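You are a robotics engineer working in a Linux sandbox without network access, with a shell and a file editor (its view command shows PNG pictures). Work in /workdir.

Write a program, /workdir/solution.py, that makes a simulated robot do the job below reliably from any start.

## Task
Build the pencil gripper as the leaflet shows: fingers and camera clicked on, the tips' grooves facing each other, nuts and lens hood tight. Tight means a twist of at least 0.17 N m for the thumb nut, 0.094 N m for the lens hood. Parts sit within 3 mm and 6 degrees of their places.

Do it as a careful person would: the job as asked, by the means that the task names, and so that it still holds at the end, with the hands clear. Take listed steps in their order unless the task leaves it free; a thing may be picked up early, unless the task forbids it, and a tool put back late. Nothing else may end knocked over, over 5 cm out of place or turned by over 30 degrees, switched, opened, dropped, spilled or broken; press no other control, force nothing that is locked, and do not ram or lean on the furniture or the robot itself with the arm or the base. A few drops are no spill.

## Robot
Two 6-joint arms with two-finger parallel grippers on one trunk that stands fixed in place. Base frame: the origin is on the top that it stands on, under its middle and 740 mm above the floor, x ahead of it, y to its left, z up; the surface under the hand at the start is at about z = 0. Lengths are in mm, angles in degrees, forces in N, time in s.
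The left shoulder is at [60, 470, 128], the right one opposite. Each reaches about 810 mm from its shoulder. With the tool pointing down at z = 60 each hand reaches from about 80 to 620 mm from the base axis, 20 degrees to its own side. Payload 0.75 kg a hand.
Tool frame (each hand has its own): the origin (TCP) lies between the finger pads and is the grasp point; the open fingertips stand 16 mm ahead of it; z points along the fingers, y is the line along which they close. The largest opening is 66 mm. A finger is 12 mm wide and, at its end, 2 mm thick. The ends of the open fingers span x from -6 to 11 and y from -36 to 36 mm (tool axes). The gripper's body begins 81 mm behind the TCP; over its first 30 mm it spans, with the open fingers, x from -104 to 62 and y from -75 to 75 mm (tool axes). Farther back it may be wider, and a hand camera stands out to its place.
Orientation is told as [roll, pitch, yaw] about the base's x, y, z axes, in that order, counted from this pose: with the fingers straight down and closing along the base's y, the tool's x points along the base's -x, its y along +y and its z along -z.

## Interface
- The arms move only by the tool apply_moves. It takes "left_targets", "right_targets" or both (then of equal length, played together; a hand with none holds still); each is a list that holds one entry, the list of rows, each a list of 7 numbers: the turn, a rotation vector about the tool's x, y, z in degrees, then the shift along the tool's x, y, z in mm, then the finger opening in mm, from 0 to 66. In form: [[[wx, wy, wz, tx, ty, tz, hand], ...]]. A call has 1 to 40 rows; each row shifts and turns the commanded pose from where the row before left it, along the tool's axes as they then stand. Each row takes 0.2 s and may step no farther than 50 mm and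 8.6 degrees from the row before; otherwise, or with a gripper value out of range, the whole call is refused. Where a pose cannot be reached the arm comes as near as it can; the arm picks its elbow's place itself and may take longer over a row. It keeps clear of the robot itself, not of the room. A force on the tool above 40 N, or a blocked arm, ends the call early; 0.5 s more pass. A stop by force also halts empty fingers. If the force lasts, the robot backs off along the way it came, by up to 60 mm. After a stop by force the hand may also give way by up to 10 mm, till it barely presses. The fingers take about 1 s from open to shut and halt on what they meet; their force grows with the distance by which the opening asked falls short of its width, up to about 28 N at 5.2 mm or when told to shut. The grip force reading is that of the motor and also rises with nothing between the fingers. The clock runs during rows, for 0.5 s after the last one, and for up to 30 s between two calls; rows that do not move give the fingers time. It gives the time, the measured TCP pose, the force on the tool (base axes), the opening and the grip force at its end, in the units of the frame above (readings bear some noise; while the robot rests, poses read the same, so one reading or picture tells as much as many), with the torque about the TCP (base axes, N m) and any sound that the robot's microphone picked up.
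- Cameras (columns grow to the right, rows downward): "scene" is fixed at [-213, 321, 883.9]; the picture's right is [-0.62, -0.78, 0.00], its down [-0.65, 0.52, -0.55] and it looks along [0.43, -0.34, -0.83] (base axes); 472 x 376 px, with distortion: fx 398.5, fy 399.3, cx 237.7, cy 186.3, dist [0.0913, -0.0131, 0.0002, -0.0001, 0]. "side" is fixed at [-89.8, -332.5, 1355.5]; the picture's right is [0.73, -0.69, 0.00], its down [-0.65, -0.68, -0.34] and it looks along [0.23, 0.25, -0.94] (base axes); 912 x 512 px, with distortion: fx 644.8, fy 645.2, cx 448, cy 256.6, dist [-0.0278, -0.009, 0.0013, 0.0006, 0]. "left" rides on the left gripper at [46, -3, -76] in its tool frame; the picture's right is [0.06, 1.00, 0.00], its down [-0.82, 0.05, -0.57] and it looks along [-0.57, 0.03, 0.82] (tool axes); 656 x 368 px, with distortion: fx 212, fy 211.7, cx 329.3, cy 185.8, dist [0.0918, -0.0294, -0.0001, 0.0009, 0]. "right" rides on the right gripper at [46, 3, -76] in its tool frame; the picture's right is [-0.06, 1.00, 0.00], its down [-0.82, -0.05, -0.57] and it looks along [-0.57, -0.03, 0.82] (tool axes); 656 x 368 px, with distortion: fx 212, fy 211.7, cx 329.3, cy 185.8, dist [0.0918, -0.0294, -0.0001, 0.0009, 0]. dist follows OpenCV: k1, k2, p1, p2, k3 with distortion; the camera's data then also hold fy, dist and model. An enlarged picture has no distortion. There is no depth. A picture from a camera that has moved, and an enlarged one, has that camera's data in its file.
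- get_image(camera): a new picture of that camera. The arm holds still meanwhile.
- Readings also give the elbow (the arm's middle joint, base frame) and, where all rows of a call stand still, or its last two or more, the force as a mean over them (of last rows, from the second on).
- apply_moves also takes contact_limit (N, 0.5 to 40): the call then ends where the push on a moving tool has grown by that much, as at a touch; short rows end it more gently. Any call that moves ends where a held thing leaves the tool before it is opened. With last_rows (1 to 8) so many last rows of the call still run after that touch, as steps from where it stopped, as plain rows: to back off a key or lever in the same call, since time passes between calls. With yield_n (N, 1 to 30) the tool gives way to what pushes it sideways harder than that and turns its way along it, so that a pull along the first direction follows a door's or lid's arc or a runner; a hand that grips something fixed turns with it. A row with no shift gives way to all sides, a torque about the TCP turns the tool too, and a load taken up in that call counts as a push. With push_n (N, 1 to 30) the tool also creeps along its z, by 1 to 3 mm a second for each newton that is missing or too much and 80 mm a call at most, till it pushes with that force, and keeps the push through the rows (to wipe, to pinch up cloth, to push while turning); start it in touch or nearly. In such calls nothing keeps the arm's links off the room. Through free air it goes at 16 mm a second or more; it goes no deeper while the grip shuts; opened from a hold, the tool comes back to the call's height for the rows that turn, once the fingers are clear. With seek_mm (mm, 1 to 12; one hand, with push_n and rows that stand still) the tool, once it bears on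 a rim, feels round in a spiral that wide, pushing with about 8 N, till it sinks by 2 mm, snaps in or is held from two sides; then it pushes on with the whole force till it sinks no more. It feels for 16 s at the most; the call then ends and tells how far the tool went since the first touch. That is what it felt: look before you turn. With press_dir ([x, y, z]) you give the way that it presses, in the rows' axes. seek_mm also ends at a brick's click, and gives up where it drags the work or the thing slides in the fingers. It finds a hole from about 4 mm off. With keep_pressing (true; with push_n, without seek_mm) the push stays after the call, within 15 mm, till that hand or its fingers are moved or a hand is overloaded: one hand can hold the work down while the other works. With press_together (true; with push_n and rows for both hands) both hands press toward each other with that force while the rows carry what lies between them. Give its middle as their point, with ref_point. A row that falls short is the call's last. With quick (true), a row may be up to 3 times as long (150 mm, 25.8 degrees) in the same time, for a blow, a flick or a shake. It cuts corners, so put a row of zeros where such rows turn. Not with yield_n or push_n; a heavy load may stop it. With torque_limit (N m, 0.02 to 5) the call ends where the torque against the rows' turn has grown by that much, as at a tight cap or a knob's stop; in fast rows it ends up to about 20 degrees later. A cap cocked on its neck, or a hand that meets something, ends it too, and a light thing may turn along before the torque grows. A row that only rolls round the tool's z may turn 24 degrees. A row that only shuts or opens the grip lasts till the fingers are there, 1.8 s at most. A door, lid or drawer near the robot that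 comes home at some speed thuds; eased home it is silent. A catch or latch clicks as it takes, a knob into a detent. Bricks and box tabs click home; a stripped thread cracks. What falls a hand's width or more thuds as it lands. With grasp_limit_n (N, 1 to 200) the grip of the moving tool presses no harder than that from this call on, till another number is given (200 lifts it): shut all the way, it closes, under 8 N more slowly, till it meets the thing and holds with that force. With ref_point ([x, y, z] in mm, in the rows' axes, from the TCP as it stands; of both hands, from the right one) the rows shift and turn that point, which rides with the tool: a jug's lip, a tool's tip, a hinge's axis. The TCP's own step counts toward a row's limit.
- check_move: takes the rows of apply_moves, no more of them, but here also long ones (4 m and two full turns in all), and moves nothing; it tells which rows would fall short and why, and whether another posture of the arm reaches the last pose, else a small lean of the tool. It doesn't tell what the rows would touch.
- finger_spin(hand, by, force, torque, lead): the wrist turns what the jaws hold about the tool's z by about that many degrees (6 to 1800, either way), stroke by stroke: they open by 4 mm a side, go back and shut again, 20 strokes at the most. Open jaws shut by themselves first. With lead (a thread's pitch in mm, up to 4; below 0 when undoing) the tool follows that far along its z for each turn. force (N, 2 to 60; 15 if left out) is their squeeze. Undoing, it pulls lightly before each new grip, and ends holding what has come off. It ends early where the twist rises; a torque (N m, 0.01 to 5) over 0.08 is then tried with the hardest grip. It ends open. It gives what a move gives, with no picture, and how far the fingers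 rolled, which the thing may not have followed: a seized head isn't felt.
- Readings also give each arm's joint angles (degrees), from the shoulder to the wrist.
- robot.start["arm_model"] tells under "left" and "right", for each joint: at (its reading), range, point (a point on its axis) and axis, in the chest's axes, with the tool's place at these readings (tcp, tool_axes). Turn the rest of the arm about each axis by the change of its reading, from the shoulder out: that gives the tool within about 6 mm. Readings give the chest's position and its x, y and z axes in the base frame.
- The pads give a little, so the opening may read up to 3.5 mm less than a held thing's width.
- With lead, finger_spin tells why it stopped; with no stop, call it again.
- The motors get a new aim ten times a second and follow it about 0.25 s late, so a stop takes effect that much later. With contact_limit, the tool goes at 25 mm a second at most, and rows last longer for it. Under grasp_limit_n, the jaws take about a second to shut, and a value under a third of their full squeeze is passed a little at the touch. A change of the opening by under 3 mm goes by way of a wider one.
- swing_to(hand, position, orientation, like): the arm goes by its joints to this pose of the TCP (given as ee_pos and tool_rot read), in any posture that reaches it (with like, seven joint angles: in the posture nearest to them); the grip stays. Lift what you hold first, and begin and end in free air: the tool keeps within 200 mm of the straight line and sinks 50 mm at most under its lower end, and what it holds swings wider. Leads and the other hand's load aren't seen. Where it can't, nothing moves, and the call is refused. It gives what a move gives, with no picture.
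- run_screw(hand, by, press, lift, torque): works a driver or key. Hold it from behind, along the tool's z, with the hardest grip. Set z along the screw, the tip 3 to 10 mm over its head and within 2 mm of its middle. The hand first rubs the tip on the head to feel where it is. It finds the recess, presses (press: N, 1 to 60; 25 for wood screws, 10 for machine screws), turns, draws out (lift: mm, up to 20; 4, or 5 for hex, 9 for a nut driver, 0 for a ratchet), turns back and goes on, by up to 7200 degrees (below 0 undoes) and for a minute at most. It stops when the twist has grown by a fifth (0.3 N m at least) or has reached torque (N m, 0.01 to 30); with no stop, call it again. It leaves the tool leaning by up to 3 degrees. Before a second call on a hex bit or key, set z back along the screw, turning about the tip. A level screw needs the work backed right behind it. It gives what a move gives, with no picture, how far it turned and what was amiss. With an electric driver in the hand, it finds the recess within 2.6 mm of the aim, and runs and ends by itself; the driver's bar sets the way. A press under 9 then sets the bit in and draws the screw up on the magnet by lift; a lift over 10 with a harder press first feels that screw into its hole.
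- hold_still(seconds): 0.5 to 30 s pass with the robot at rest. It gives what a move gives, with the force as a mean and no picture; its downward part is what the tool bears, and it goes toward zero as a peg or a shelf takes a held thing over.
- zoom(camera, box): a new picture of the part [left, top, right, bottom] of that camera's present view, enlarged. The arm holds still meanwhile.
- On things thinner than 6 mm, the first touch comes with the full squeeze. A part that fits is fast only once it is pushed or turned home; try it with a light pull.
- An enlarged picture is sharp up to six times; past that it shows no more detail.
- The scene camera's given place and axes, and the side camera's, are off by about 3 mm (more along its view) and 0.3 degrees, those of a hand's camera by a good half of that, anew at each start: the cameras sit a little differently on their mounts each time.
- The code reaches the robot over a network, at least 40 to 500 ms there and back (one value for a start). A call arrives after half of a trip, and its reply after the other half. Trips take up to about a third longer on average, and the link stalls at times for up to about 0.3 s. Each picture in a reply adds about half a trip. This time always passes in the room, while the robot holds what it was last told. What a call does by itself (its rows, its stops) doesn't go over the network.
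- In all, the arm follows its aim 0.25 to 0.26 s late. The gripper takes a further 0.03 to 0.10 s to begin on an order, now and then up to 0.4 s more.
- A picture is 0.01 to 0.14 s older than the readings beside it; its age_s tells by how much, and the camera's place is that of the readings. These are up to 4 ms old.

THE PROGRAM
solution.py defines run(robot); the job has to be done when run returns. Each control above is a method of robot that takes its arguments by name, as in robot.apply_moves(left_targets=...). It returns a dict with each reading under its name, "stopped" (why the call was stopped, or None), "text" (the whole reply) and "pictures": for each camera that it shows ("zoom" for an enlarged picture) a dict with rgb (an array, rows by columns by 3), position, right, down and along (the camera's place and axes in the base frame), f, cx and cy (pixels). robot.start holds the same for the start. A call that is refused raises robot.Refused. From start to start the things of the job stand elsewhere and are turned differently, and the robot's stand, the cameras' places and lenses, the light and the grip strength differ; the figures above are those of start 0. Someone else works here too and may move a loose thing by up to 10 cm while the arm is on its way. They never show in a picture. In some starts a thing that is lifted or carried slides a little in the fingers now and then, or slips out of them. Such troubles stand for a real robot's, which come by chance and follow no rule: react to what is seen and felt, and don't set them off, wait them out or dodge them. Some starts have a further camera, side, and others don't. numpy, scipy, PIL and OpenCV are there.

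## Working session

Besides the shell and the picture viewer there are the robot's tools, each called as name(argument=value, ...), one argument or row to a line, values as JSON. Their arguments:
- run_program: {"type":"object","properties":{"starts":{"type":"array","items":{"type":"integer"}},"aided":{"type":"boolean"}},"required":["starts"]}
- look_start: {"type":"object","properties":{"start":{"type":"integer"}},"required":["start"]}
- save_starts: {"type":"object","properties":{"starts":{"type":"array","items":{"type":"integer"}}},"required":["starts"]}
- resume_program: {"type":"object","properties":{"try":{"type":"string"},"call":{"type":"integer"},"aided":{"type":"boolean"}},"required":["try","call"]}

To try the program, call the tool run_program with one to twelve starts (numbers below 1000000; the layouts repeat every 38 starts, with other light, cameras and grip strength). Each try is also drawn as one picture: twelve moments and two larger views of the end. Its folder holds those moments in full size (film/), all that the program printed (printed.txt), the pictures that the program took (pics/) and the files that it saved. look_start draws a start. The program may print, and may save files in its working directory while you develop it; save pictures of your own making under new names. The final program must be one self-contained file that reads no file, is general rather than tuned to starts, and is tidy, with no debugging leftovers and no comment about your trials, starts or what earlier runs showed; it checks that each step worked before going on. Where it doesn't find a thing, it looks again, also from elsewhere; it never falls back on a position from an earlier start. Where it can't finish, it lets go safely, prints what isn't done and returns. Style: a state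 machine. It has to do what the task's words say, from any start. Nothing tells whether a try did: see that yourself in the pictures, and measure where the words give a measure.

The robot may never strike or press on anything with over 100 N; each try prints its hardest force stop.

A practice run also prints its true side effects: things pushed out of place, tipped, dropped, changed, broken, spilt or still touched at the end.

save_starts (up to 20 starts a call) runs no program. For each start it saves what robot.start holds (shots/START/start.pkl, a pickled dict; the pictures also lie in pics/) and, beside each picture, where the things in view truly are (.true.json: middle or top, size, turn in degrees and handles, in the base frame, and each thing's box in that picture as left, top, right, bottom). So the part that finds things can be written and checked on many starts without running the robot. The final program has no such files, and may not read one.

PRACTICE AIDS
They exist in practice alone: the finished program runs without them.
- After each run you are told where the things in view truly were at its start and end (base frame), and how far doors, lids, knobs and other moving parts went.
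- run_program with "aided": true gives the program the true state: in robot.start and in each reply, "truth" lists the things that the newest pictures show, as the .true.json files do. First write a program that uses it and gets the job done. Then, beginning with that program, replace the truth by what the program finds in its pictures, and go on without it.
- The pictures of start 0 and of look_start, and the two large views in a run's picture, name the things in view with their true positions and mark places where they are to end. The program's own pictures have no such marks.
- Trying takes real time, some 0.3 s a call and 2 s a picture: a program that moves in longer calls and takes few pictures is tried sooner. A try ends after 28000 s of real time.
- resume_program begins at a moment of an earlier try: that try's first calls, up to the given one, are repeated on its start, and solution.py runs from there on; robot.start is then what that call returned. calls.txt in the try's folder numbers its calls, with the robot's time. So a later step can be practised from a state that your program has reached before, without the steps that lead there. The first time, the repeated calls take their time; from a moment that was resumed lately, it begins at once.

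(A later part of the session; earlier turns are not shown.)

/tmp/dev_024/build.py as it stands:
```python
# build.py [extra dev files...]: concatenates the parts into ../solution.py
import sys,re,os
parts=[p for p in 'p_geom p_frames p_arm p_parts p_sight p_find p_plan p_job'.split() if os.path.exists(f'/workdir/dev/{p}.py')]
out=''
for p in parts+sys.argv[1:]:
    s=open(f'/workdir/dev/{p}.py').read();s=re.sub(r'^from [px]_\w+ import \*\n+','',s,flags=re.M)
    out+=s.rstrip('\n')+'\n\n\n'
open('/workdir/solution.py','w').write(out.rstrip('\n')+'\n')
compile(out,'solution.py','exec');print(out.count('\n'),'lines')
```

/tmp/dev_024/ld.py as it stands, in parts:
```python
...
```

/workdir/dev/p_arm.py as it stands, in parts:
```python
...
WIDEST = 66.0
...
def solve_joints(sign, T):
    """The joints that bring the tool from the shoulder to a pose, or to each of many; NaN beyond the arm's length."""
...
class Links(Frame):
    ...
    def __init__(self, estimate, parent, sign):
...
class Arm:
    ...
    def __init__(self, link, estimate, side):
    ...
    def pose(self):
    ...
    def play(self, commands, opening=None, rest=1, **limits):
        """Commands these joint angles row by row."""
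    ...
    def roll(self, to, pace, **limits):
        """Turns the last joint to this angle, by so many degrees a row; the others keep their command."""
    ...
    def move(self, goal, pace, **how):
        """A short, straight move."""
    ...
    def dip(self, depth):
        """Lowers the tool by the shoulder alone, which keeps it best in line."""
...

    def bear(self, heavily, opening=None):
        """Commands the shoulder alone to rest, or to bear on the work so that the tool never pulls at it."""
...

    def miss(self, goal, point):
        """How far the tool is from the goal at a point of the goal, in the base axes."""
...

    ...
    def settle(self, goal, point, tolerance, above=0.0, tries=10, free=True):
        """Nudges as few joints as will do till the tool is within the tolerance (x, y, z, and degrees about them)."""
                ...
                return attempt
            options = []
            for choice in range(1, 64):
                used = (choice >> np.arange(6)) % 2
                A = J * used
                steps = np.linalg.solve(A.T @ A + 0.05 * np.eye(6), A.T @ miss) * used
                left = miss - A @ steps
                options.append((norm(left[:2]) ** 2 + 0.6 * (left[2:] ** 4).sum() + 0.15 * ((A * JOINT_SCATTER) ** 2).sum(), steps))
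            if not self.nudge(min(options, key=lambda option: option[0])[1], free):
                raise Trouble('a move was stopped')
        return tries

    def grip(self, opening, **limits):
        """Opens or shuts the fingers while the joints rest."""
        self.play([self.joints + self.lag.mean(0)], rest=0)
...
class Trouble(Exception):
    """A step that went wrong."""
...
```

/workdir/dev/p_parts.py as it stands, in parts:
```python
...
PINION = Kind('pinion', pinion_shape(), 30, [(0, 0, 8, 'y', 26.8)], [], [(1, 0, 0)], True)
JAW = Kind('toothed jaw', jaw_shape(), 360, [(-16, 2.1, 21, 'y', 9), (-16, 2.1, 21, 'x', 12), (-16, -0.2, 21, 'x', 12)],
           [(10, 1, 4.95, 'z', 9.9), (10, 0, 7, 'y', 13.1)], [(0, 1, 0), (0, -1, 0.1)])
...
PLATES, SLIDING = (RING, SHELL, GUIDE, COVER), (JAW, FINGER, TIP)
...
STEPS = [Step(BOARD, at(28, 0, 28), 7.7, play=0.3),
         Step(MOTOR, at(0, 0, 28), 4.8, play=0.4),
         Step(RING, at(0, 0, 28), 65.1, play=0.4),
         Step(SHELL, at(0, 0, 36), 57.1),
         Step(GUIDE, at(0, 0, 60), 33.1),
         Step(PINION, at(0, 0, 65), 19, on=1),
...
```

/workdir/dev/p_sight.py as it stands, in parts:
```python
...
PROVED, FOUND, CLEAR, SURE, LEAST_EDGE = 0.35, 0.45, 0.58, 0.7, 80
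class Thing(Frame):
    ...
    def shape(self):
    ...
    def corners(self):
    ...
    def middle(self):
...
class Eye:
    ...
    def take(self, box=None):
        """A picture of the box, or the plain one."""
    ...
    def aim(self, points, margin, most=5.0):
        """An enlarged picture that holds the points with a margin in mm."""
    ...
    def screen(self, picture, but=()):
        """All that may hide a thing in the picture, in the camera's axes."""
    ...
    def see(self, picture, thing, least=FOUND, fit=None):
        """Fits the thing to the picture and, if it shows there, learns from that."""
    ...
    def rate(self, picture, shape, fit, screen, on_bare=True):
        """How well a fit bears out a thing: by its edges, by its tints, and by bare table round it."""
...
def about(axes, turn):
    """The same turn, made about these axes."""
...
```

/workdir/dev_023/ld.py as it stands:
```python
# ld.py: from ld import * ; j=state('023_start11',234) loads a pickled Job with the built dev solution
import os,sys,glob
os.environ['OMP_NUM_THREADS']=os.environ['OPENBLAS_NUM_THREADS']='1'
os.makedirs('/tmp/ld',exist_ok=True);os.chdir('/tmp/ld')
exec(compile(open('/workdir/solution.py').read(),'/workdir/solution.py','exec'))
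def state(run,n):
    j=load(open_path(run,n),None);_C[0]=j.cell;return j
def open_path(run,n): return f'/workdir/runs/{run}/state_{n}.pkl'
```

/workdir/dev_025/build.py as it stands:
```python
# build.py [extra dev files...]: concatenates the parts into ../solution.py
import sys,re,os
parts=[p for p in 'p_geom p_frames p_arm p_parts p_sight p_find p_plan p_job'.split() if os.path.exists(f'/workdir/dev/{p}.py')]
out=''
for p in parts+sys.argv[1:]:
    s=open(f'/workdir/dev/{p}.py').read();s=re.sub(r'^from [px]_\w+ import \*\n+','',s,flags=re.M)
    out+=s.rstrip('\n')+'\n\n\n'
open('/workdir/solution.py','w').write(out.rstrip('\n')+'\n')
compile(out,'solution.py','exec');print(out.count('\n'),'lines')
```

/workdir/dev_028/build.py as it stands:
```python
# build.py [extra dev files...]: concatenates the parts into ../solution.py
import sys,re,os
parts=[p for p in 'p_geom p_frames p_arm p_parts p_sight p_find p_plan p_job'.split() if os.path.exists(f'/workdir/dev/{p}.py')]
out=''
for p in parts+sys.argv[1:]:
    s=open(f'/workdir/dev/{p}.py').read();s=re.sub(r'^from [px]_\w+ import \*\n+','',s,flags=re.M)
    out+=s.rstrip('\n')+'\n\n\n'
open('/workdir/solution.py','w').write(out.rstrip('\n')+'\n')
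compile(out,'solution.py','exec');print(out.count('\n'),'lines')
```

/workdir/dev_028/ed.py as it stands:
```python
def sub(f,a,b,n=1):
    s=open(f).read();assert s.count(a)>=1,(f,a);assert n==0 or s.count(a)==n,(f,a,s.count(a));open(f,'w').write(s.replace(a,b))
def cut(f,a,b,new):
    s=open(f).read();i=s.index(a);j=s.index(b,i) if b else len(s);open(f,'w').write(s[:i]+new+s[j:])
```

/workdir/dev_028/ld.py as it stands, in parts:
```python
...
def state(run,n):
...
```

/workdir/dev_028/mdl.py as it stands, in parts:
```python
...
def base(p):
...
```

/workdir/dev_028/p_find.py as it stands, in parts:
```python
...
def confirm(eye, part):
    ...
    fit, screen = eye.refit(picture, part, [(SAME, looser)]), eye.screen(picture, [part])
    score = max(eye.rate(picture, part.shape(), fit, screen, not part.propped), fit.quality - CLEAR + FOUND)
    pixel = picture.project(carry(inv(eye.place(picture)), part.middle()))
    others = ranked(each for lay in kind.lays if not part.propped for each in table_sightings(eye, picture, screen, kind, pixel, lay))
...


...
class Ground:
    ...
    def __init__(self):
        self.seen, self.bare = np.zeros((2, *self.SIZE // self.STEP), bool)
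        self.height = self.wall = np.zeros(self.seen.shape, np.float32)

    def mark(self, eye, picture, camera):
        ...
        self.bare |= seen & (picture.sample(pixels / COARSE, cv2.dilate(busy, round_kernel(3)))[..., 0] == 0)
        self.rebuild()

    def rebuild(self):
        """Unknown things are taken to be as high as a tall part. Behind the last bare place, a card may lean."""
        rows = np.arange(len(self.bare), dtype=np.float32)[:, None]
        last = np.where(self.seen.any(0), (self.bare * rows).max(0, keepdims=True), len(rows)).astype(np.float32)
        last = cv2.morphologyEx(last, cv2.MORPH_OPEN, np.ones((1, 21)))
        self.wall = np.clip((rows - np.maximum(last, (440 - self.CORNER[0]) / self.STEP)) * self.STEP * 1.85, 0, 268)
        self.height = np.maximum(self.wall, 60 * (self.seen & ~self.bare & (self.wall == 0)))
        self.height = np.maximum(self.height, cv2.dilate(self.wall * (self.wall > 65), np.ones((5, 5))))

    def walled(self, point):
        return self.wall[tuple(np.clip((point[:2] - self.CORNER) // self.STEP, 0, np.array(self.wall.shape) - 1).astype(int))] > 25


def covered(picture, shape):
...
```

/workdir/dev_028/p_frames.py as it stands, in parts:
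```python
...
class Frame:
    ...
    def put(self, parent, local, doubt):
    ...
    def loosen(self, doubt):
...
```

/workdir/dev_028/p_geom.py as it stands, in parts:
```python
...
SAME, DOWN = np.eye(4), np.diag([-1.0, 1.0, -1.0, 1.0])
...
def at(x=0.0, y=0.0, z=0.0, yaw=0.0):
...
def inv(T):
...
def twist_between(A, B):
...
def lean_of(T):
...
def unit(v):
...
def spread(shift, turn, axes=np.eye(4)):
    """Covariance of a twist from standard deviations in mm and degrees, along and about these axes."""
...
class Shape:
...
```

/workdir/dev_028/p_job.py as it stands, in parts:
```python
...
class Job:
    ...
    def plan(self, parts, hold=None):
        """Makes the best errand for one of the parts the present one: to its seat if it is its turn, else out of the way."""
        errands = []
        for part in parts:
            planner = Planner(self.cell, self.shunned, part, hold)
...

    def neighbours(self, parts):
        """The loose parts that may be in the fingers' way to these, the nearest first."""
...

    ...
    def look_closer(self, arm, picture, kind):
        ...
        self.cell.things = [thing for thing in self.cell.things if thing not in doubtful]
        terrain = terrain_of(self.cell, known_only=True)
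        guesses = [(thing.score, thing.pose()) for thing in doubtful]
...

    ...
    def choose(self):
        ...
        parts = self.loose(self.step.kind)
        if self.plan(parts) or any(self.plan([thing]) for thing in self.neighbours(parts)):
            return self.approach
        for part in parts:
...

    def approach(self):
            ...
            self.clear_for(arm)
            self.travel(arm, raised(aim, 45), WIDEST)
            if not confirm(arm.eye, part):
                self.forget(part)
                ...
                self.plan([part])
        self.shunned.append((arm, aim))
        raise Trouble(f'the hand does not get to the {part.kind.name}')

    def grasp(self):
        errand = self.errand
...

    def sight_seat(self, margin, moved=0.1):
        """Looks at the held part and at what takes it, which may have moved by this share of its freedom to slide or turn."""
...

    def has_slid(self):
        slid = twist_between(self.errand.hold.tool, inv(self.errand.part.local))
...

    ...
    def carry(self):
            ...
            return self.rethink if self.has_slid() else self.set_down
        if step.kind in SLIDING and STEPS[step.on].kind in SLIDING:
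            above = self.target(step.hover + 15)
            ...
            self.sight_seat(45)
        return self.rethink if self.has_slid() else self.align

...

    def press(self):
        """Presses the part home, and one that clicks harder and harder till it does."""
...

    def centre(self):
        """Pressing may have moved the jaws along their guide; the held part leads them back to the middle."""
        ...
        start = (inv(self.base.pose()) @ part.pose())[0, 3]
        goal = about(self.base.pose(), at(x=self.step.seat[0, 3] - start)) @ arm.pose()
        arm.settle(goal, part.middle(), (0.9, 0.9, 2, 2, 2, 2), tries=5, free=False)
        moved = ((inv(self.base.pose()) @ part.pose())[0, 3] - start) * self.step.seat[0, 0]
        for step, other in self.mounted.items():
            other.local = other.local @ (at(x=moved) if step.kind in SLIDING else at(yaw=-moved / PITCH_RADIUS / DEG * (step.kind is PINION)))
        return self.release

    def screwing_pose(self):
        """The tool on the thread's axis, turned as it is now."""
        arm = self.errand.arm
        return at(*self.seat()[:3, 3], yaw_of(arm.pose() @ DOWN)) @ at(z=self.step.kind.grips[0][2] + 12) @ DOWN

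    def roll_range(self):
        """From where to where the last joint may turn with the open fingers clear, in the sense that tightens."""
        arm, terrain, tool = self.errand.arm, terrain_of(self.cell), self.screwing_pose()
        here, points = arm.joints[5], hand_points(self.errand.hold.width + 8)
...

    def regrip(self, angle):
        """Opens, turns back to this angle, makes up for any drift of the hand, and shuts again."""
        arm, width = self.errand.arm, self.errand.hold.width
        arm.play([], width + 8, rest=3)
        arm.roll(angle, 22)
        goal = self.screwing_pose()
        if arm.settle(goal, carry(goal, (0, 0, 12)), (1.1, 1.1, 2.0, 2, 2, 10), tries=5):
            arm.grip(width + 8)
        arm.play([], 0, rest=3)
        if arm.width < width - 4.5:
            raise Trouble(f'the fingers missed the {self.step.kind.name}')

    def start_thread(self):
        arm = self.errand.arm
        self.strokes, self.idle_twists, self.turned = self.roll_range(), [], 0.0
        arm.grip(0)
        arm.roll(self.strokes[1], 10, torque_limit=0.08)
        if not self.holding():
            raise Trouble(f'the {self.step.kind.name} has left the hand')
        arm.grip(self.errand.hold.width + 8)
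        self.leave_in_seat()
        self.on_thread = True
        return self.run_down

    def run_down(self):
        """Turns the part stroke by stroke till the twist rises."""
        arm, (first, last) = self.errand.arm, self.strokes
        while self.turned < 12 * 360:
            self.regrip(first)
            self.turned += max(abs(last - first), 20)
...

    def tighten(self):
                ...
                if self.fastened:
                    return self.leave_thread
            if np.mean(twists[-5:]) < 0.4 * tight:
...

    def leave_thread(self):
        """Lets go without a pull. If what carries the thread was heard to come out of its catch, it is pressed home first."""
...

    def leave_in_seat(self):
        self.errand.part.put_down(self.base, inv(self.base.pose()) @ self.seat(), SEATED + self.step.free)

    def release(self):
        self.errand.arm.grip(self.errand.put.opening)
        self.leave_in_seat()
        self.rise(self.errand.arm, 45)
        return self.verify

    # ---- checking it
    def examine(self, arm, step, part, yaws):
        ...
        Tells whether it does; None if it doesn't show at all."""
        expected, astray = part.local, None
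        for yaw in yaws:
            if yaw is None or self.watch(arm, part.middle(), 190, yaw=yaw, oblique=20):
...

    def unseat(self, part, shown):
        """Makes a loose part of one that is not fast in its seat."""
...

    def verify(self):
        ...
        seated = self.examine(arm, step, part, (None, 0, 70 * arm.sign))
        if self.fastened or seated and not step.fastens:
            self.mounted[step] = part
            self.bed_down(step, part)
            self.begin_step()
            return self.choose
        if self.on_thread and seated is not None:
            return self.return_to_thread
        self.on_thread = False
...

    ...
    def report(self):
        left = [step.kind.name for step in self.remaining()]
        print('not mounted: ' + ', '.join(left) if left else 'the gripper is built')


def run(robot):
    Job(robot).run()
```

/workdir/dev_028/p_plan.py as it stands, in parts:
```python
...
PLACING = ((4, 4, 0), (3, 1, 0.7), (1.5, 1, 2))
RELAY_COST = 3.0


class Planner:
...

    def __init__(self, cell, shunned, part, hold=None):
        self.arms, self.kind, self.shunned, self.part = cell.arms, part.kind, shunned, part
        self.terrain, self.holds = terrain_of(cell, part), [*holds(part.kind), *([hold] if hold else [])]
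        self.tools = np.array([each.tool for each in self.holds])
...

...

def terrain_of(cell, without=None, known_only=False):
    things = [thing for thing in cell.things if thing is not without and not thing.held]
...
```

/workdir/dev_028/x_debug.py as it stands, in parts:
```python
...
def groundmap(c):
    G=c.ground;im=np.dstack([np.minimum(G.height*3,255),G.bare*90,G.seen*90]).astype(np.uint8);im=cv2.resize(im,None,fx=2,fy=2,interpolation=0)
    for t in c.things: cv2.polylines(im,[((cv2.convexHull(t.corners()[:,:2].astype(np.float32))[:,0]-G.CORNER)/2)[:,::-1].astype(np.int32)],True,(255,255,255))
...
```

```bash
cd /workdir/dev; echo $PYTHONPATH; (python /tmp/cf.py 028_start34 028_start29 > /tmp/o1.txt 2>&1 &  python /tmp/cf.py 028_start30 028_start31 028_start36 028_start17 > /tmp/o2.txt 2>&1; wait; cat /tmp/o1.txt /tmp/o2.txt)
```

```text
028_start34 415 ball bearing survey 0.60 close 0.66 q 0.67 worth 6.8 | 0.3s [('ball bearing', 0.67, 7.2)]
028_start34 625 gripper finger survey 0.77 close 0.65 q 0.83 worth 6.6 | 2.9s [('gripper finger', 0.66, 6.9), ('gripper finger', 0.66, 6.9), ('gripper finger', 0.66, 6.8)]
028_start34 698 grooved tip survey 0.76 close 0.16 q 0.53 worth -9.1 | 1.4s [('camera post', 0.82, 12.7), ('camera post', 0.82, 12.7), ('camera post', 0.82, 12.6)]
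028_start34 701 grooved tip survey 0.56 close 0.03 q 0.66 worth -12.3 | 1.5s [('camera post', 0.86, 14.0), ('camera post', 0.86, 14.0), ('camera post', 0.86, 13.9)]
028_start34 704 grooved tip survey 0.64 close 0.05 q 0.61 worth -11.1 | 1.4s []
028_start34 732 grooved tip survey 0.73 close 0.01 q 0.78 worth -11.9 | 1.4s []
028_start34 759 grooved tip survey 0.55 close 0.05 q 0.74 worth -10.4 | 1.4s []
028_start34 862 grooved tip survey 0.55 close 0.01 q 0.52 worth -11.8 | 1.6s []
028_start34 868 grooved tip survey 0.58 close 0.09 q 0.52 worth -11.5 | 1.7s []
028_start34 890 grooved tip survey 0.50 close 0.02 q 0.69 worth -10.4 | 1.5s []
028_start34 918 grooved tip survey 0.52 close 0.05 q 0.49 worth -10.7 | 0.9s []
028_start34 934 grooved tip survey 0.65 close 0.06 q 0.59 worth -10.5 | 0.8s []
028_start34 988 grooved tip survey 0.65 close 0.22 q 0.48 worth -7.1 | 1.3s []
028_start34 994 grooved tip survey 0.47 close 0.01 q 0.62 worth -12.0 | 1.0s []
028_start34 1019 grooved tip survey 0.68 close 0.08 q 0.26 worth -11.8 | 0.8s []
028_start34 1036 grooved tip survey 0.72 close 0.04 q 0.73 worth -11.1 | 1.1s []
028_start34 1098 grooved tip survey 0.55 close 0.03 q 0.63 worth -12.0 | 0.9s []
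028_start34 1117 grooved tip survey 0.55 close 0.06 q 0.45 worth -13.1 | 1.4s []
028_start34 1184 grooved tip survey 0.60 close 0.09 q 0.65 worth -9.3 | 1.2s []
028_start34 1248 grooved tip survey 0.56 close 0.02 q 0.55 worth -13.0 | 1.0s []
028_start34 1288 grooved tip survey 0.62 close 0.02 q 0.53 worth -10.9 | 1.0s []
028_start34 1480 grooved tip survey 0.95 close 0.66 q 0.84 worth 5.6 | 1.0s [('grooved tip', 0.65, 5.4), ('grooved tip', 0.65, 5.4), ('grooved tip', 0.65, 5.4)]
028_start34 1613 camera survey 0.92 close 0.70 q 0.69 worth 8.1 | 1.1s [('camera', 0.7, 8.1), ('camera', 0.7, 8.1), ('camera', 0.7, 8.1)]
028_start29 345 toothed jaw survey 0.68 close 0.69 q 0.73 worth 10.6 | 3.9s [('toothed jaw', 0.66, 9.4), ('toothed jaw', 0.66, 9.2), ('toothed jaw', 0.66, 9.1)]
028_start29 406 ball bearing survey 0.63 close 0.64 q 0.64 worth 6.1 | 0.5s [('ball bearing', 0.62, 5.4)]
028_start30 121 motor survey 0.73 close 0.62 q 0.75 worth 5.6 | 1.5s [('motor', 0.62, 5.5), ('motor', 0.61, 5.3), ('motor', 0.61, 5.2)]
028_start30 463 ball bearing survey 0.81 close 0.67 q 0.67 worth 7.0 | 0.3s [('ball bearing', 0.65, 6.4)]
028_start30 597 thumb nut survey 0.90 close 0.67 q 0.76 worth 5.6 | 0.9s [('thumb nut', 0.6, 3.9)]
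028_start30 757 gripper finger survey 0.78 close 0.67 q 0.80 worth 7.2 | 1.9s [('gripper finger', 0.67, 7.3), ('gripper finger', 0.67, 7.2), ('gripper finger', 0.67, 7.0)]
028_start30 897 camera survey 0.83 close 0.66 q 0.66 worth 6.6 | 0.8s [('camera', 0.66, 6.7), ('camera', 0.66, 6.6), ('camera', 0.65, 6.6)]
028_start31 128 motor survey 0.77 close 0.51 q 0.72 worth 1.9 | 1.8s [('motor', 0.51, 1.8), ('motor', 0.5, 1.8), ('motor', 0.5, 1.8)]
028_start31 200 motor shell survey 0.89 close 0.02 q 0.07 worth -20.7 | 2.2s []
028_start31 211 motor shell survey 0.78 close 0.69 q 0.86 worth 11.5 | 2.9s [('motor shell', 0.69, 11.8), ('motor shell', 0.69, 11.8)]
028_start31 467 ball bearing survey 0.74 close 0.64 q 0.65 worth 6.1 | 0.3s [('ball bearing', 0.63, 5.7)]
028_start31 806 camera post survey 0.84 close 0.58 q 0.79 worth 4.1 | 1.0s [('camera post', 0.56, 3.4), ('camera post', 0.56, 3.4), ('camera post', 0.56, 3.4)]
028_start36 117 motor survey 0.65 close 0.60 q 0.69 worth 4.9 | 1.6s [('motor', 0.6, 4.8), ('motor', 0.59, 4.7), ('motor', 0.59, 4.6)]
028_start36 151 light ring survey 0.86 close 0.70 q 0.70 worth 11.6 | 3.2s [('light ring', 0.7, 11.6), ('light ring', 0.7, 11.6), ('light ring', 0.65, 9.4)]
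028_start36 497 thumb nut survey 0.92 close 0.00 q 0.05 worth -11.9 | 0.9s []
028_start17 403 ball bearing survey 0.75 close 0.60 q 0.59 worth 4.7 | 0.4s [('ball bearing', 0.59, 4.4)]
028_start17 467 thumb nut survey 0.80 close 0.61 q 0.81 worth 4.1 | 1.3s [('thumb nut', 0.58, 3.5)]
028_start17 725 grooved tip survey 0.77 close 0.68 q 0.67 worth 7.0 | 0.8s [('grooved tip', 0.67, 6.6), ('grooved tip', 0.67, 6.6), ('grooved tip', 0.67, 6.6)]
```

```bash
cd /workdir/dev; cat > e3.py <<'E'
from ed import *
sub('p_find.py','''    score = max(eye.rate(picture, part.shape(), fit, screen, not part.propped), fit.quality - CLEAR + FOUND)
''','''    score = eye.rate(picture, part.shape(), fit, screen, not part.propped)
    score = np.clip(fit.quality - CLEAR + FOUND, score, score + 0.2)
''')
# clutter height
sub('p_find.py','''        self.height = self.wall = np.zeros(self.seen.shape, np.float32)
''','''        self.wall = np.zeros(self.seen.shape, np.float32)
''')
cut('p_find.py','''        self.rebuild()

''','''    def walled''','''        rows = np.arange(len(self.bare), dtype=np.float32)[:, None]
        last = np.where(self.seen.any(0), (self.bare * rows).max(0, keepdims=True), len(rows)).astype(np.float32)
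        last = cv2.morphologyEx(last, cv2.MORPH_OPEN, np.ones((1, 21)))
        self.wall = np.clip((rows - np.maximum(last, (440 - self.CORNER[0]) / self.STEP)) * self.STEP * 1.85, 0, 268)

    def heights(self, unknown):
        """Unknown things are taken to be this high. Behind the last bare place, a card may lean."""
        height = np.maximum(self.wall, unknown * (self.seen & ~self.bare & (self.wall == 0)))
        return np.maximum(height, cv2.dilate(self.wall * (self.wall > 65), np.ones((5, 5))))

''')
cut('p_plan.py','def terrain_of(',None,'''def terrain_of(cell, without=None, unknown=UNKNOWN_HEIGHTS[0]):
    return Terrain([thing for thing in cell.things if thing is not without and not thing.held], cell.ground.heights(unknown))
''')
sub('p_plan.py','RELAY_COST = 3.0\n','''RELAY_COST, DEAR = 3.0, 14.0
# Unknown things are taken to be as high as a tall part, and lower only where that leaves no fair way.
UNKNOWN_HEIGHTS = (60, 35, 15)
''')
sub('p_plan.py','''    def __init__(self, cell, shunned, part, hold=None):''','''    def __init__(self, cell, shunned, unknown, part, hold=None):''')
sub('p_plan.py','terrain_of(cell, part), [*holds','terrain_of(cell, part, unknown), [*holds')
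sub('p_job.py','terrain_of(self.cell, known_only=True)','terrain_of(self.cell, unknown=0)')
cut('p_job.py','''        errands = []
        for part in parts:''','''    def neighbours''','''        options = []
        for risk, unknown in enumerate(UNKNOWN_HEIGHTS):
            for part in parts:
                planner = Planner(self.cell, self.shunned, unknown, part, hold)
                errand = planner.to_seat(self.step, self.seat(), 10 * self.suspect) if part.kind is self.step.kind else planner.out_of_the_way()
                options += [(errand.cost - 20 * part.propped + 5 * risk, errand)] if errand else []
            if any(errand.cost < DEAR for _, errand in options):
                break
        if options:
            self.errand = min(options, key=lambda option: option[0])[1]
        return bool(options)

''')
sub('p_job.py','''        if self.plan(parts) or any(self.plan([thing]) for thing in self.neighbours(parts)):
''','''        if self.plan(parts) and self.errand.cost < 1.5 * DEAR or any(self.plan([thing]) for thing in self.neighbours(parts)) or self.errand:
''')
sub('p_job.py','''            self.travel(arm, raised(aim, 45), WIDEST)
            if not confirm''','''            self.shunned.append((arm, aim))
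            self.travel(arm, raised(aim, 45), WIDEST)
            self.shunned.pop()
            if not confirm''')
# seats
cut('p_job.py','    def sight_seat(','    def has_slid','''    def sight_seat(self, margin, first=False):
        """Looks at the held part and at what takes it, which may have slid or turned before the first look."""
        eye, picture = self.errand.arm.eye, self.sight(margin)
        steps = [step for step in STEPS if step in self.mounted and step.kind in PLATES][-1:]
        steps += [step for index, step in enumerate(STEPS) if index == self.step.on or self.step.kind is JAW and step.kind is PINION]
        eye.see(picture, self.base, 0.5)
        for step in dict.fromkeys(steps):
            part = self.mounted[step]
            part.loosen(first * step.free)
            eye.see(picture, part, 0.5, eye.refit(picture, part, [], [(SAME, 3 * step.free)] if first and step.free.any() else []))

''')
cut('p_job.py','''        if step.kind in SLIDING and STEPS[step.on].kind in SLIDING:''','''        return self.rethink if self.has_slid() else self.align''','''        hidden = step.kind in SLIDING and STEPS[step.on].kind in SLIDING
        if hidden:
            above = self.target(step.hover + 15)
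            self.travel(errand.arm, pose(-28 * unit(above[:3, 0] * (1, 1, 0))) @ above)
            self.sight_seat(28, first=True)
        if not self.has_slid():
            self.travel(errand.arm, self.target(step.hover))
            self.sight_seat(45, first=not hidden)
''')
# catches
cut('p_job.py','    def press(self):','    def centre','''    def caught(self):
        """Whether the part's catch, or that of the part under it, has been heard to take, and not to let go since."""
        step = self.step
        return self.cell.link.clicks >= self.clicks + step.clicks or not (step.clicks or step.on and STEPS[step.on].clicks)

    def press(self):
        """Presses the part home, and one that clicks harder and harder till it does."""
        step = self.step
        for depth in PRESSES:
            self.lower(self.height() - depth)
            self.fastened = step.clicks and self.caught()
            if self.height() < -3.2 and not self.fastened:
                raise Trouble(f'the {step.kind.name} has gone down beside its seat')
            if self.caught():
                return self.start_thread if step.kind.threaded else self.centre if step.kind in SLIDING else self.release
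        raise Trouble(f'the {step.kind.name} does not click')

''')
sub('p_job.py','''        goal = about(self.base.pose(), at(x=self.step.seat[0, 3] - start)) @ arm.pose()
        arm.settle(goal, part.middle(), (0.9, 0.9, 2, 2, 2, 2), tries=5, free=False)
''','''        goal = about(self.base.pose(), at(x=self.step.seat[0, 3] - start, z=-1.5)) @ arm.pose()
        arm.settle(goal, part.middle(), (0.9, 0.9, 2.5, 2, 2, 2), tries=5, free=False)
''')
sub('p_job.py','''(step.kind is PINION)))
        return self.release
''','''(step.kind is PINION)))
        return self.release if self.caught() else self.secure

    def secure(self):
        """Presses the held part till a catch that was heard to let go has taken again."""
        arm = self.errand.arm
        for depth in PRESSES:
            if not self.caught():
                arm.move(raised(arm.pose(), -depth), 4, rest=3, free=False)
        return self.release
''')
cut('p_job.py','    def regrip(','    def run_down','''    def regrip(self, angle):
        """Opens, turns back to this angle, makes up for any drift of the hand, and shuts again."""
        arm, width = self.errand.arm, self.errand.hold.width
        arm.bear(False)
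        arm.play([], width + 8, rest=3)
        arm.roll(angle, 22)
        goal = self.screwing_pose()
        if arm.settle(goal, carry(goal, (0, 0, 12)), (1.1, 1.1, 2.0, 2, 2, 10), tries=5):
            arm.grip(width + 8)
        if (abs(arm.miss(goal, carry(goal, (0, 0, 12)))[:3]) > (3, 3, 7)).any():
            raise Trouble(f'the hand does not come to rest round the {self.step.kind.name}')
        arm.play([], 0, rest=3)
        if arm.width < width - 4.5:
            raise Trouble(f'the fingers missed the {self.step.kind.name}')
        arm.bear(True)

    def start_thread(self):
        arm = self.errand.arm
        self.strokes, self.idle_twists, self.turned = self.roll_range(), [], 0.0
        arm.dip(2)
        arm.roll(self.strokes[1], 10, torque_limit=0.08)
        if not self.holding():
            raise Trouble(f'the {self.step.kind.name} has left the hand')
        arm.grip(self.errand.hold.width + 8)
        self.leave_in_seat()
        self.on_thread = True
        return self.run_down

''')
sub('p_job.py','return self.leave_thread','return self.secure',2)
cut('p_job.py','    def leave_thread','    def leave_in_seat','')
sub('p_job.py','''    def release(self):
        self.errand.arm.grip(self.errand.put.opening)
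        self.leave_in_seat()
''','''    def release(self):
        """Eases the push and lets go without a pull."""
        self.errand.arm.dip(0)
        self.errand.arm.play([], self.errand.put.opening, rest=3)
        self.leave_in_seat()
''')
cut('p_arm.py','    def bear(','    def miss(','''    def bear(self, heavily):
        """Commands the shoulder alone to rest, or to bear on the work so that the tool never pulls at it."""
        q = solve_joints(self.sign, inv(self.shoulder) @ self.command)
        q[1] = self.joints[1] + (self.lag[1, 1] + 0.2 if heavily else self.lag[:, 1].mean())
        self.play([q], rest=0)

''')
# examine
cut('p_job.py','''        expected, astray = part.local, None
''','''    def unseat''','''        expected, astray = part.local if self.sits(step, part) else step.seat, None
        for yaw in yaws:
            part.put(self.base, expected, SEATED + step.free)
            if yaw is None or self.watch(arm, part.middle(), 190, yaw=yaw, oblique=20):
                picture = arm.eye.aim(part.corners(), 20)
                arm.eye.see(picture, self.base, 0.5)
                fit = arm.eye.refit(picture, part, [], ASTRAY)
                proved = proof(picture, part.shape().placed(fit.T), arm.eye.screen(picture, [part])) > PROVED
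                if proved and arm.eye.see(picture, part, 0.5, fit) and part.local[2, 3] > step.seat[2, 3] - 4:
                    if self.sits(step, part):
                        self.bed_down(step, part)
                        return True
                    astray = part.local
        part.put(self.base, *((expected, SEATED + step.free) if astray is None else (astray, spread(2, 3))))
        return None if astray is None else False

    def sits(self, step, part):
        return (abs(twist_between(step.seat, part.local)) < step.slack * (1 + 0.05 * self.troubles)).all()

''')
sub('p_job.py','''        if self.fastened or seated and not step.fastens:
            self.mounted[step] = part
            self.bed_down(step, part)
''','''        self.fastened = self.fastened and self.caught()
        if self.fastened or seated and not step.fastens and self.caught():
            self.mounted[step] = part
''')
sub('p_job.py','''        left = [step.kind.name for step in self.remaining()]
        print('not mounted: ' + ', '.join(left) if left else 'the gripper is built')
''','''        left = [step.kind.name for step in self.remaining()]
        if self.cell.link.clicks < sum(step.clicks for step in self.mounted):
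            left.append('a part that was heard to come out of its catch')
        print('not mounted: ' + ', '.join(left) if left else 'the gripper is built')
''')
sub('x_debug.py','leave_thread','secure')
sub('x_debug.py','G.height*3','G.heights(60)*3')
E
python e3.py; python build.py x_debug; grep -n "Planner(\|known_only\|\.height\b" *.py | grep -v '^e3\|^p_'
```

```text
2625 lines
tfind.py:15:    im=np.dstack([np.minimum(G.height*3,255),G.bare*90,G.seen*90]).astype(np.uint8);im=cv2.resize(im,None,fx=2,fy=2,interpolation=0)
tjob.py:32:_h=Job.height;Job.height=lambda s:max(_h(s),0)
x_e1.py:8:    arm.dip(self.height()-84)
x_e1.py:29:    arm.dip(self.height()-step.entry+3)
x_e1.py:30:    for i in range(2): arm.move(self.target(self.height()-5),4,rest=3,free=False)
```

```bash
cd /workdir/dev; cat > e3.py <<'E'
from ed import *
sub('p_job.py',"> (3, 3, 7)).any()","> (3, 3, 6)).any()")
sub('p_job.py',"if self.on_thread and seated is not None:\n","if self.on_thread and seated is not None and self.troubles <= PATIENCE:\n            self.troubles += 1\n")
sub('tfind.py','G.height*3','G.heights(60)*3')
E
python e3.py; python build.py; cat tjob.py; export OMP_NUM_THREADS=1 OPENBLAS_NUM_THREADS=1; (timeout 500 python tjob.py 1 > /tmp/o1.txt 2>&1 & timeout 500 python tjob.py 2 > /tmp/o2.txt 2>&1; wait; tail -n 8 /tmp/o1.txt /tmp/o2.txt)
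```

```text
2490 lines
# blind kinematic dry run of the whole job on a saved start: truth + guessed extras, no vision
import sys,pickle,os,json,time,io,contextlib
os.makedirs('/tmp/fake',exist_ok=True);os.chdir('/tmp/fake');sys.path.insert(0,'/workdir/dev')
ns={};exec(compile(open('/workdir/solution.py').read(),'solution.py','exec'),ns);globals().update(ns)
KN={k.name:k for k in KINDS};KN.update({'gripper motor':MOTOR,'wrist camera':CAMERA})
class Fake:
    class Refused(Exception): pass
    def __init__(s,S):
        s.start=pickle.load(open(f'/workdir/shots/{S}/start.pkl','rb'));s.r={k:v for k,v in s.start.items() if k!='pictures'};s.r['stopped']=None;s.r['text']='';s.n=0;s.t=0
        s.T={a:at(60,-470*g,128.2)@linkage(g,np.delete(s.r[a+'_joint angles'],2))[0] for a,g in(('left',-1),('right',1))}
    def out(s):
        for a,g in(('left',-1),('right',1)):
            q=solve_joints(g,inv(at(60,-470*g,128.2))@s.T[a]);q=q-JOINT_LAG.mean(0)*0;T=at(60,-470*g,128.2)@linkage(g,q)[0]
            s.r[a+'_joint angles']=np.insert(q,2,0);s.r[a+'_ee_pos']=T[:3,3];s.r[a+'_tool_rot']=Rotation.from_matrix((T@DOWN)[:3,:3]).as_euler('xyz',degrees=True);s.r[a+'_mean force']=[0,0,0]
            s.r[a+'_wrist_torque']=[0,0,.4 if 'torque_limit' not in s.k else .05]
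        s.r['text']='heard: snap';s.n+=1
        return dict(s.r)
    def apply_moves(s,**k):
        s.k=k
        for a in s.T:
            for row in k.get(a+'_targets',[[]])[0]:
                assert norm(np.array(row[:2]))<8.6 and norm(np.array(row[3:6]))<50;s.t+=.2
                s.T[a]=twisted(s.T[a],np.r_[row[3:6],np.array(row[:3])*DEG]);s.r[a+'_gripper_width']=row[6] or s.job.errand.hold.width-1
        s.r['stopped']='torque' if 'torque_limit' in k and getattr(s.job,'turned',0)>600 else None
        return s.out()
    def swing_to(s,**k): s.k=k;return s.out()
    def check_move(s,**k): return {'text':''}
    def zoom(s,camera,box): return {'text':'','pictures':{'zoom':s.start['pictures'][camera]}}
    def get_image(s,camera): return {'text':'','pictures':{camera:s.start['pictures'][camera]}}
JOINT_LAG[:]=0;LAG_RANGE[:]=0
Eye.strays=lambda *a:0;Eye.see=lambda *a,**k:True;Eye.refit=lambda *a:None;Eye.aim=lambda *a:None;ns['confirm']=lambda *a:True;ns['proof']=lambda *a:1;Eye.screen=lambda *a:None;Eye.refit=lambda *a:Fit(SAME,0,0,1,100)
_h=Job.height;Job.height=lambda s:max(_h(s),0)
def main(S,edit=None):
    R=Fake(S);j=R.job=Job(R);c=j.cell;L=pickle.load(open(f'/workdir/dev/layouts/{S}.pkl','rb'))
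    for name,T in L['things']:
        t=c.add(KN[name],T,spread(.1,.1));t.score=.9;t.resting=t.kind.rest is not None
    c.ground.seen,c.ground.bare=L['seen'],L['bare'];c.ground.rebuild();j.survey=j.choose
    if edit: edit(j)
    log=[];g=j.grasp
    def grasp():
        e=j.errand;log.append(f"{e.arm.side[0]}:{e.part.kind.name.split()[-1]}({e.cost:.0f},{lean_of(e.hold.tool):.0f})"+('' if e.spot is None else f'>{e.spot[:2,3].round()}{np.degrees(np.arccos(np.clip(e.spot[2,2],-1,1))):.0f}'));return g()
    j.grasp=grasp;t=time.process_time();b=io.StringIO()
    j.search=j.finish
    with contextlib.redirect_stdout(b): j.run()
    print(S,'%.0fs cpu %d calls'%(time.process_time()-t,R.n),' '.join(log),'|',b.getvalue().replace('\n','; '),flush=True)
if __name__=='__main__':
    for S in sys.argv[1:]: main(int(S))
==> /tmp/o1.txt <==
Traceback (most recent call last):
  File "/workdir/dev/tjob.py", line 47, in <module>
    for S in sys.argv[1:]: main(int(S))
                           ~~~~^^^^^^^^
  File "/workdir/dev/tjob.py", line 37, in main
    c.ground.seen,c.ground.bare=L['seen'],L['bare'];c.ground.rebuild();j.survey=j.choose
                                                    ^^^^^^^^^^^^^^^^
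AttributeError: 'Ground' object has no attribute 'rebuild'

==> /tmp/o2.txt <==
Traceback (most recent call last):
  File "/workdir/dev/tjob.py", line 47, in <module>
    for S in sys.argv[1:]: main(int(S))
                           ~~~~^^^^^^^^
  File "/workdir/dev/tjob.py", line 37, in main
    c.ground.seen,c.ground.bare=L['seen'],L['bare'];c.ground.rebuild();j.survey=j.choose
                                                    ^^^^^^^^^^^^^^^^
AttributeError: 'Ground' object has no attribute 'rebuild'
```

```bash
cd /workdir/dev; cat > e3.py <<'E'
from ed import *
sub('p_find.py','''        rows = np.arange(len(self.bare), dtype''','''        self.find_wall()

    def find_wall(self):
        """Behind the last bare place, a card may lean."""
        rows = np.arange(len(self.bare), dtype''')
sub('p_find.py','"""Unknown things are taken to be this high. Behind the last bare place, a card may lean."""','"""Things of no known kind are taken to be this high."""')
sub('tjob.py','rebuild','find_wall')
sub('tjob.py',"s.r['text']='heard: snap'","s.r['text']='heard: snap' if s.job.remaining() and s.job.step.clicks else ''")
E
python e3.py; grep -l rebuild *.py; python build.py; export OMP_NUM_THREADS=1 OPENBLAS_NUM_THREADS=1; (timeout 500 python tjob.py 1 3 > /tmp/o1.txt 2>&1 & timeout 500 python tjob.py 2 4 > /tmp/o2.txt 2>&1; wait; tail -n 8 /tmp/o1.txt /tmp/o2.txt)
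```

```text
e3.py
tplan.py
2494 lines
==> /tmp/o1.txt <==
1 36s cpu 688 calls l:board(0,0) l:motor(2,16) l:ring(1,8) l:shell(0,0) l:guide(1,8) l:pinion(1,0) r:jaw(3,0)>[165.  25.]0 l:jaw(0,0) r:jaw(4,24) l:cover(0,0) l:bearing(3,24) l:nut(1,0) r:nut(3,0)>[165.   0.]0 l:nut(0,0) r:finger(4,0)>[165.  26.]0 l:finger(1,0) r:finger(4,0)>[165.  24.]0 l:finger(1,0) l:tip(1,0) r:tip(7,32)>[190.  25.]0 l:tip(0,0) l:post(1,0) l:camera(0,0) l:hood(0,0) | the gripper is built; 
3 20s cpu 602 calls l:board(3,24) r:motor(0,0) r:ring(0,0) l:shell(2,16) l:guide(2,16) r:pinion(1,0) r:jaw(0,0) r:jaw(3,16) l:cover(2,16) r:bearing(2,24) r:nut(1,0) r:nut(0,0) r:finger(1,0) r:finger(1,0) r:tip(0,0) r:tip(1,8) r:post(2,8) r:camera(2,8) r:hood(0,0) | the gripper is built; 

==> /tmp/o2.txt <==
2 22s cpu 634 calls l:board(1,8) r:motor(2,16) l:ring(1,0) r:shell(1,8) l:guide(2,16) l:pinion(2,8) r:jaw(1,8) r:jaw(0,0) l:cover(1,0) l:bearing(0,0) r:nut(3,0)>[165.   0.]0 l:nut(0,0) r:nut(0,0) r:finger(2,0) r:finger(1,8) r:tip(2,16) r:tip(1,8) r:post(2,0) r:camera(2,0) r:hood(3,0) | the gripper is built; 
4 22s cpu 631 calls l:board(0,0) r:motor(1,8) l:ring(2,16) r:shell(1,8) l:guide(0,0) r:pinion(2,8) r:jaw(2,16) r:jaw(1,0) l:cover(0,0) l:bearing(0,0) l:nut(0,0) l:nut(0,0) l:finger(1,0) r:finger(2,16) l:tip(1,0) r:tip(1,8) r:post(3,0) r:camera(2,0) r:hood(3,0)>[165.   0.]0 l:hood(0,0) | the gripper is built; 
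```

```bash
cd /workdir/dev; sed -i 's/rebuild/find_wall/' tplan.py; python build.py x_debug; grep -n 'plan .*cost [1-9][0-9]' ../runs/028_start18/trace.txt | head -3 | cut -c1-200; ls ../runs/028_start18/ | grep state | sort -t_ -k2 -n | tr '\n' ' '
```

```text
2630 lines
476:[332]    plan right toothed jaw [ 213. -456.   -0.] tilt 0 cost 33.0 lean 50 w 12.0 open 26 26  yaw 88 RELAY [165.   0.   0.]
493:[343]    plan right toothed jaw [ 213. -455.   -0.] tilt 0 cost 32.7 lean 50 w 12.0 open 26 26  yaw 88 RELAY [165.   0.   0.]
509:[353]    plan right toothed jaw [ 213. -455.   -0.] tilt 0 cost 33.0 lean 50 w 12.0 open 26 26  yaw 88 RELAY [165.   0.   0.]
state_60.gz state_74.gz state_119.gz state_152.gz state_185.gz state_218.gz state_248.gz state_265.gz state_272.gz state_303.gz state_332.gz state_338.gz state_343.gz state_348.gz state_353.gz state_358.gz state_363.gz state_368.gz state_373.gz state_378.gz state_383.gz state_388.gz state_393.gz state_398.gz state_403.gz state_408.gz state_413.gz state_418.gz state_423.gz state_428.gz state_433.gz state_438.gz state_443.gz state_448.gz state_453.gz state_458.gz 
```

```bash
cd /workdir/dev; cat > /tmp/p18.py <<'E'
exec(open('/workdir/dev/ld.py').read())
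j=state('028_start18',332);t=time.time()
for u in UNKNOWN_HEIGHTS:
    for part in j.loose(JAW):
        e=Planner(j.cell,[],u,part).to_seat(j.step,j.seat(),0);print(u,e and (round(e.cost,1),e.arm.side,round(lean_of(e.hold.tool)),e.take.opening,e.spot is None),time.time()-t)
j.choose();e=j.errand;print(e.cost,lean_of(e.hold.tool),e.part.kind.name)
E
python /tmp/p18.py
```

```text
60 (np.float64(33.0), 'right', 50, 26, False) 2.806821346282959
35 (np.float64(3.3), 'right', 24, 19, True) 2.9385855197906494
15 (np.float64(2.9), 'right', 24, 23, True) 3.063753843307495
3.30184971116533 24.000000000000004 toothed jaw
```

```bash
cd /workdir/dev
head -c 600 ../solution.py
```

```text
import contextlib
import copy
import functools
import itertools

import numpy as np
import cv2
from scipy.spatial.distance import cdist
from scipy.spatial.transform import Rotation

# ---------------------------------------------------------------- poses
# A pose is a 4x4 matrix; a twist is (shift in mm, rotation vector in rad) in the pose's own axes.

DEG = np.pi / 180
SAME, DOWN = np.eye(4), np.diag([-1.0, 1.0, -1.0, 1.0])


def pose(shift=(0, 0, 0), turn=None):
    T = np.eye(4)
    T[:3, 3] = shift
    if turn is not None:
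        T[:3, :3] = turn
    return T


def rot(vector):
    return
```

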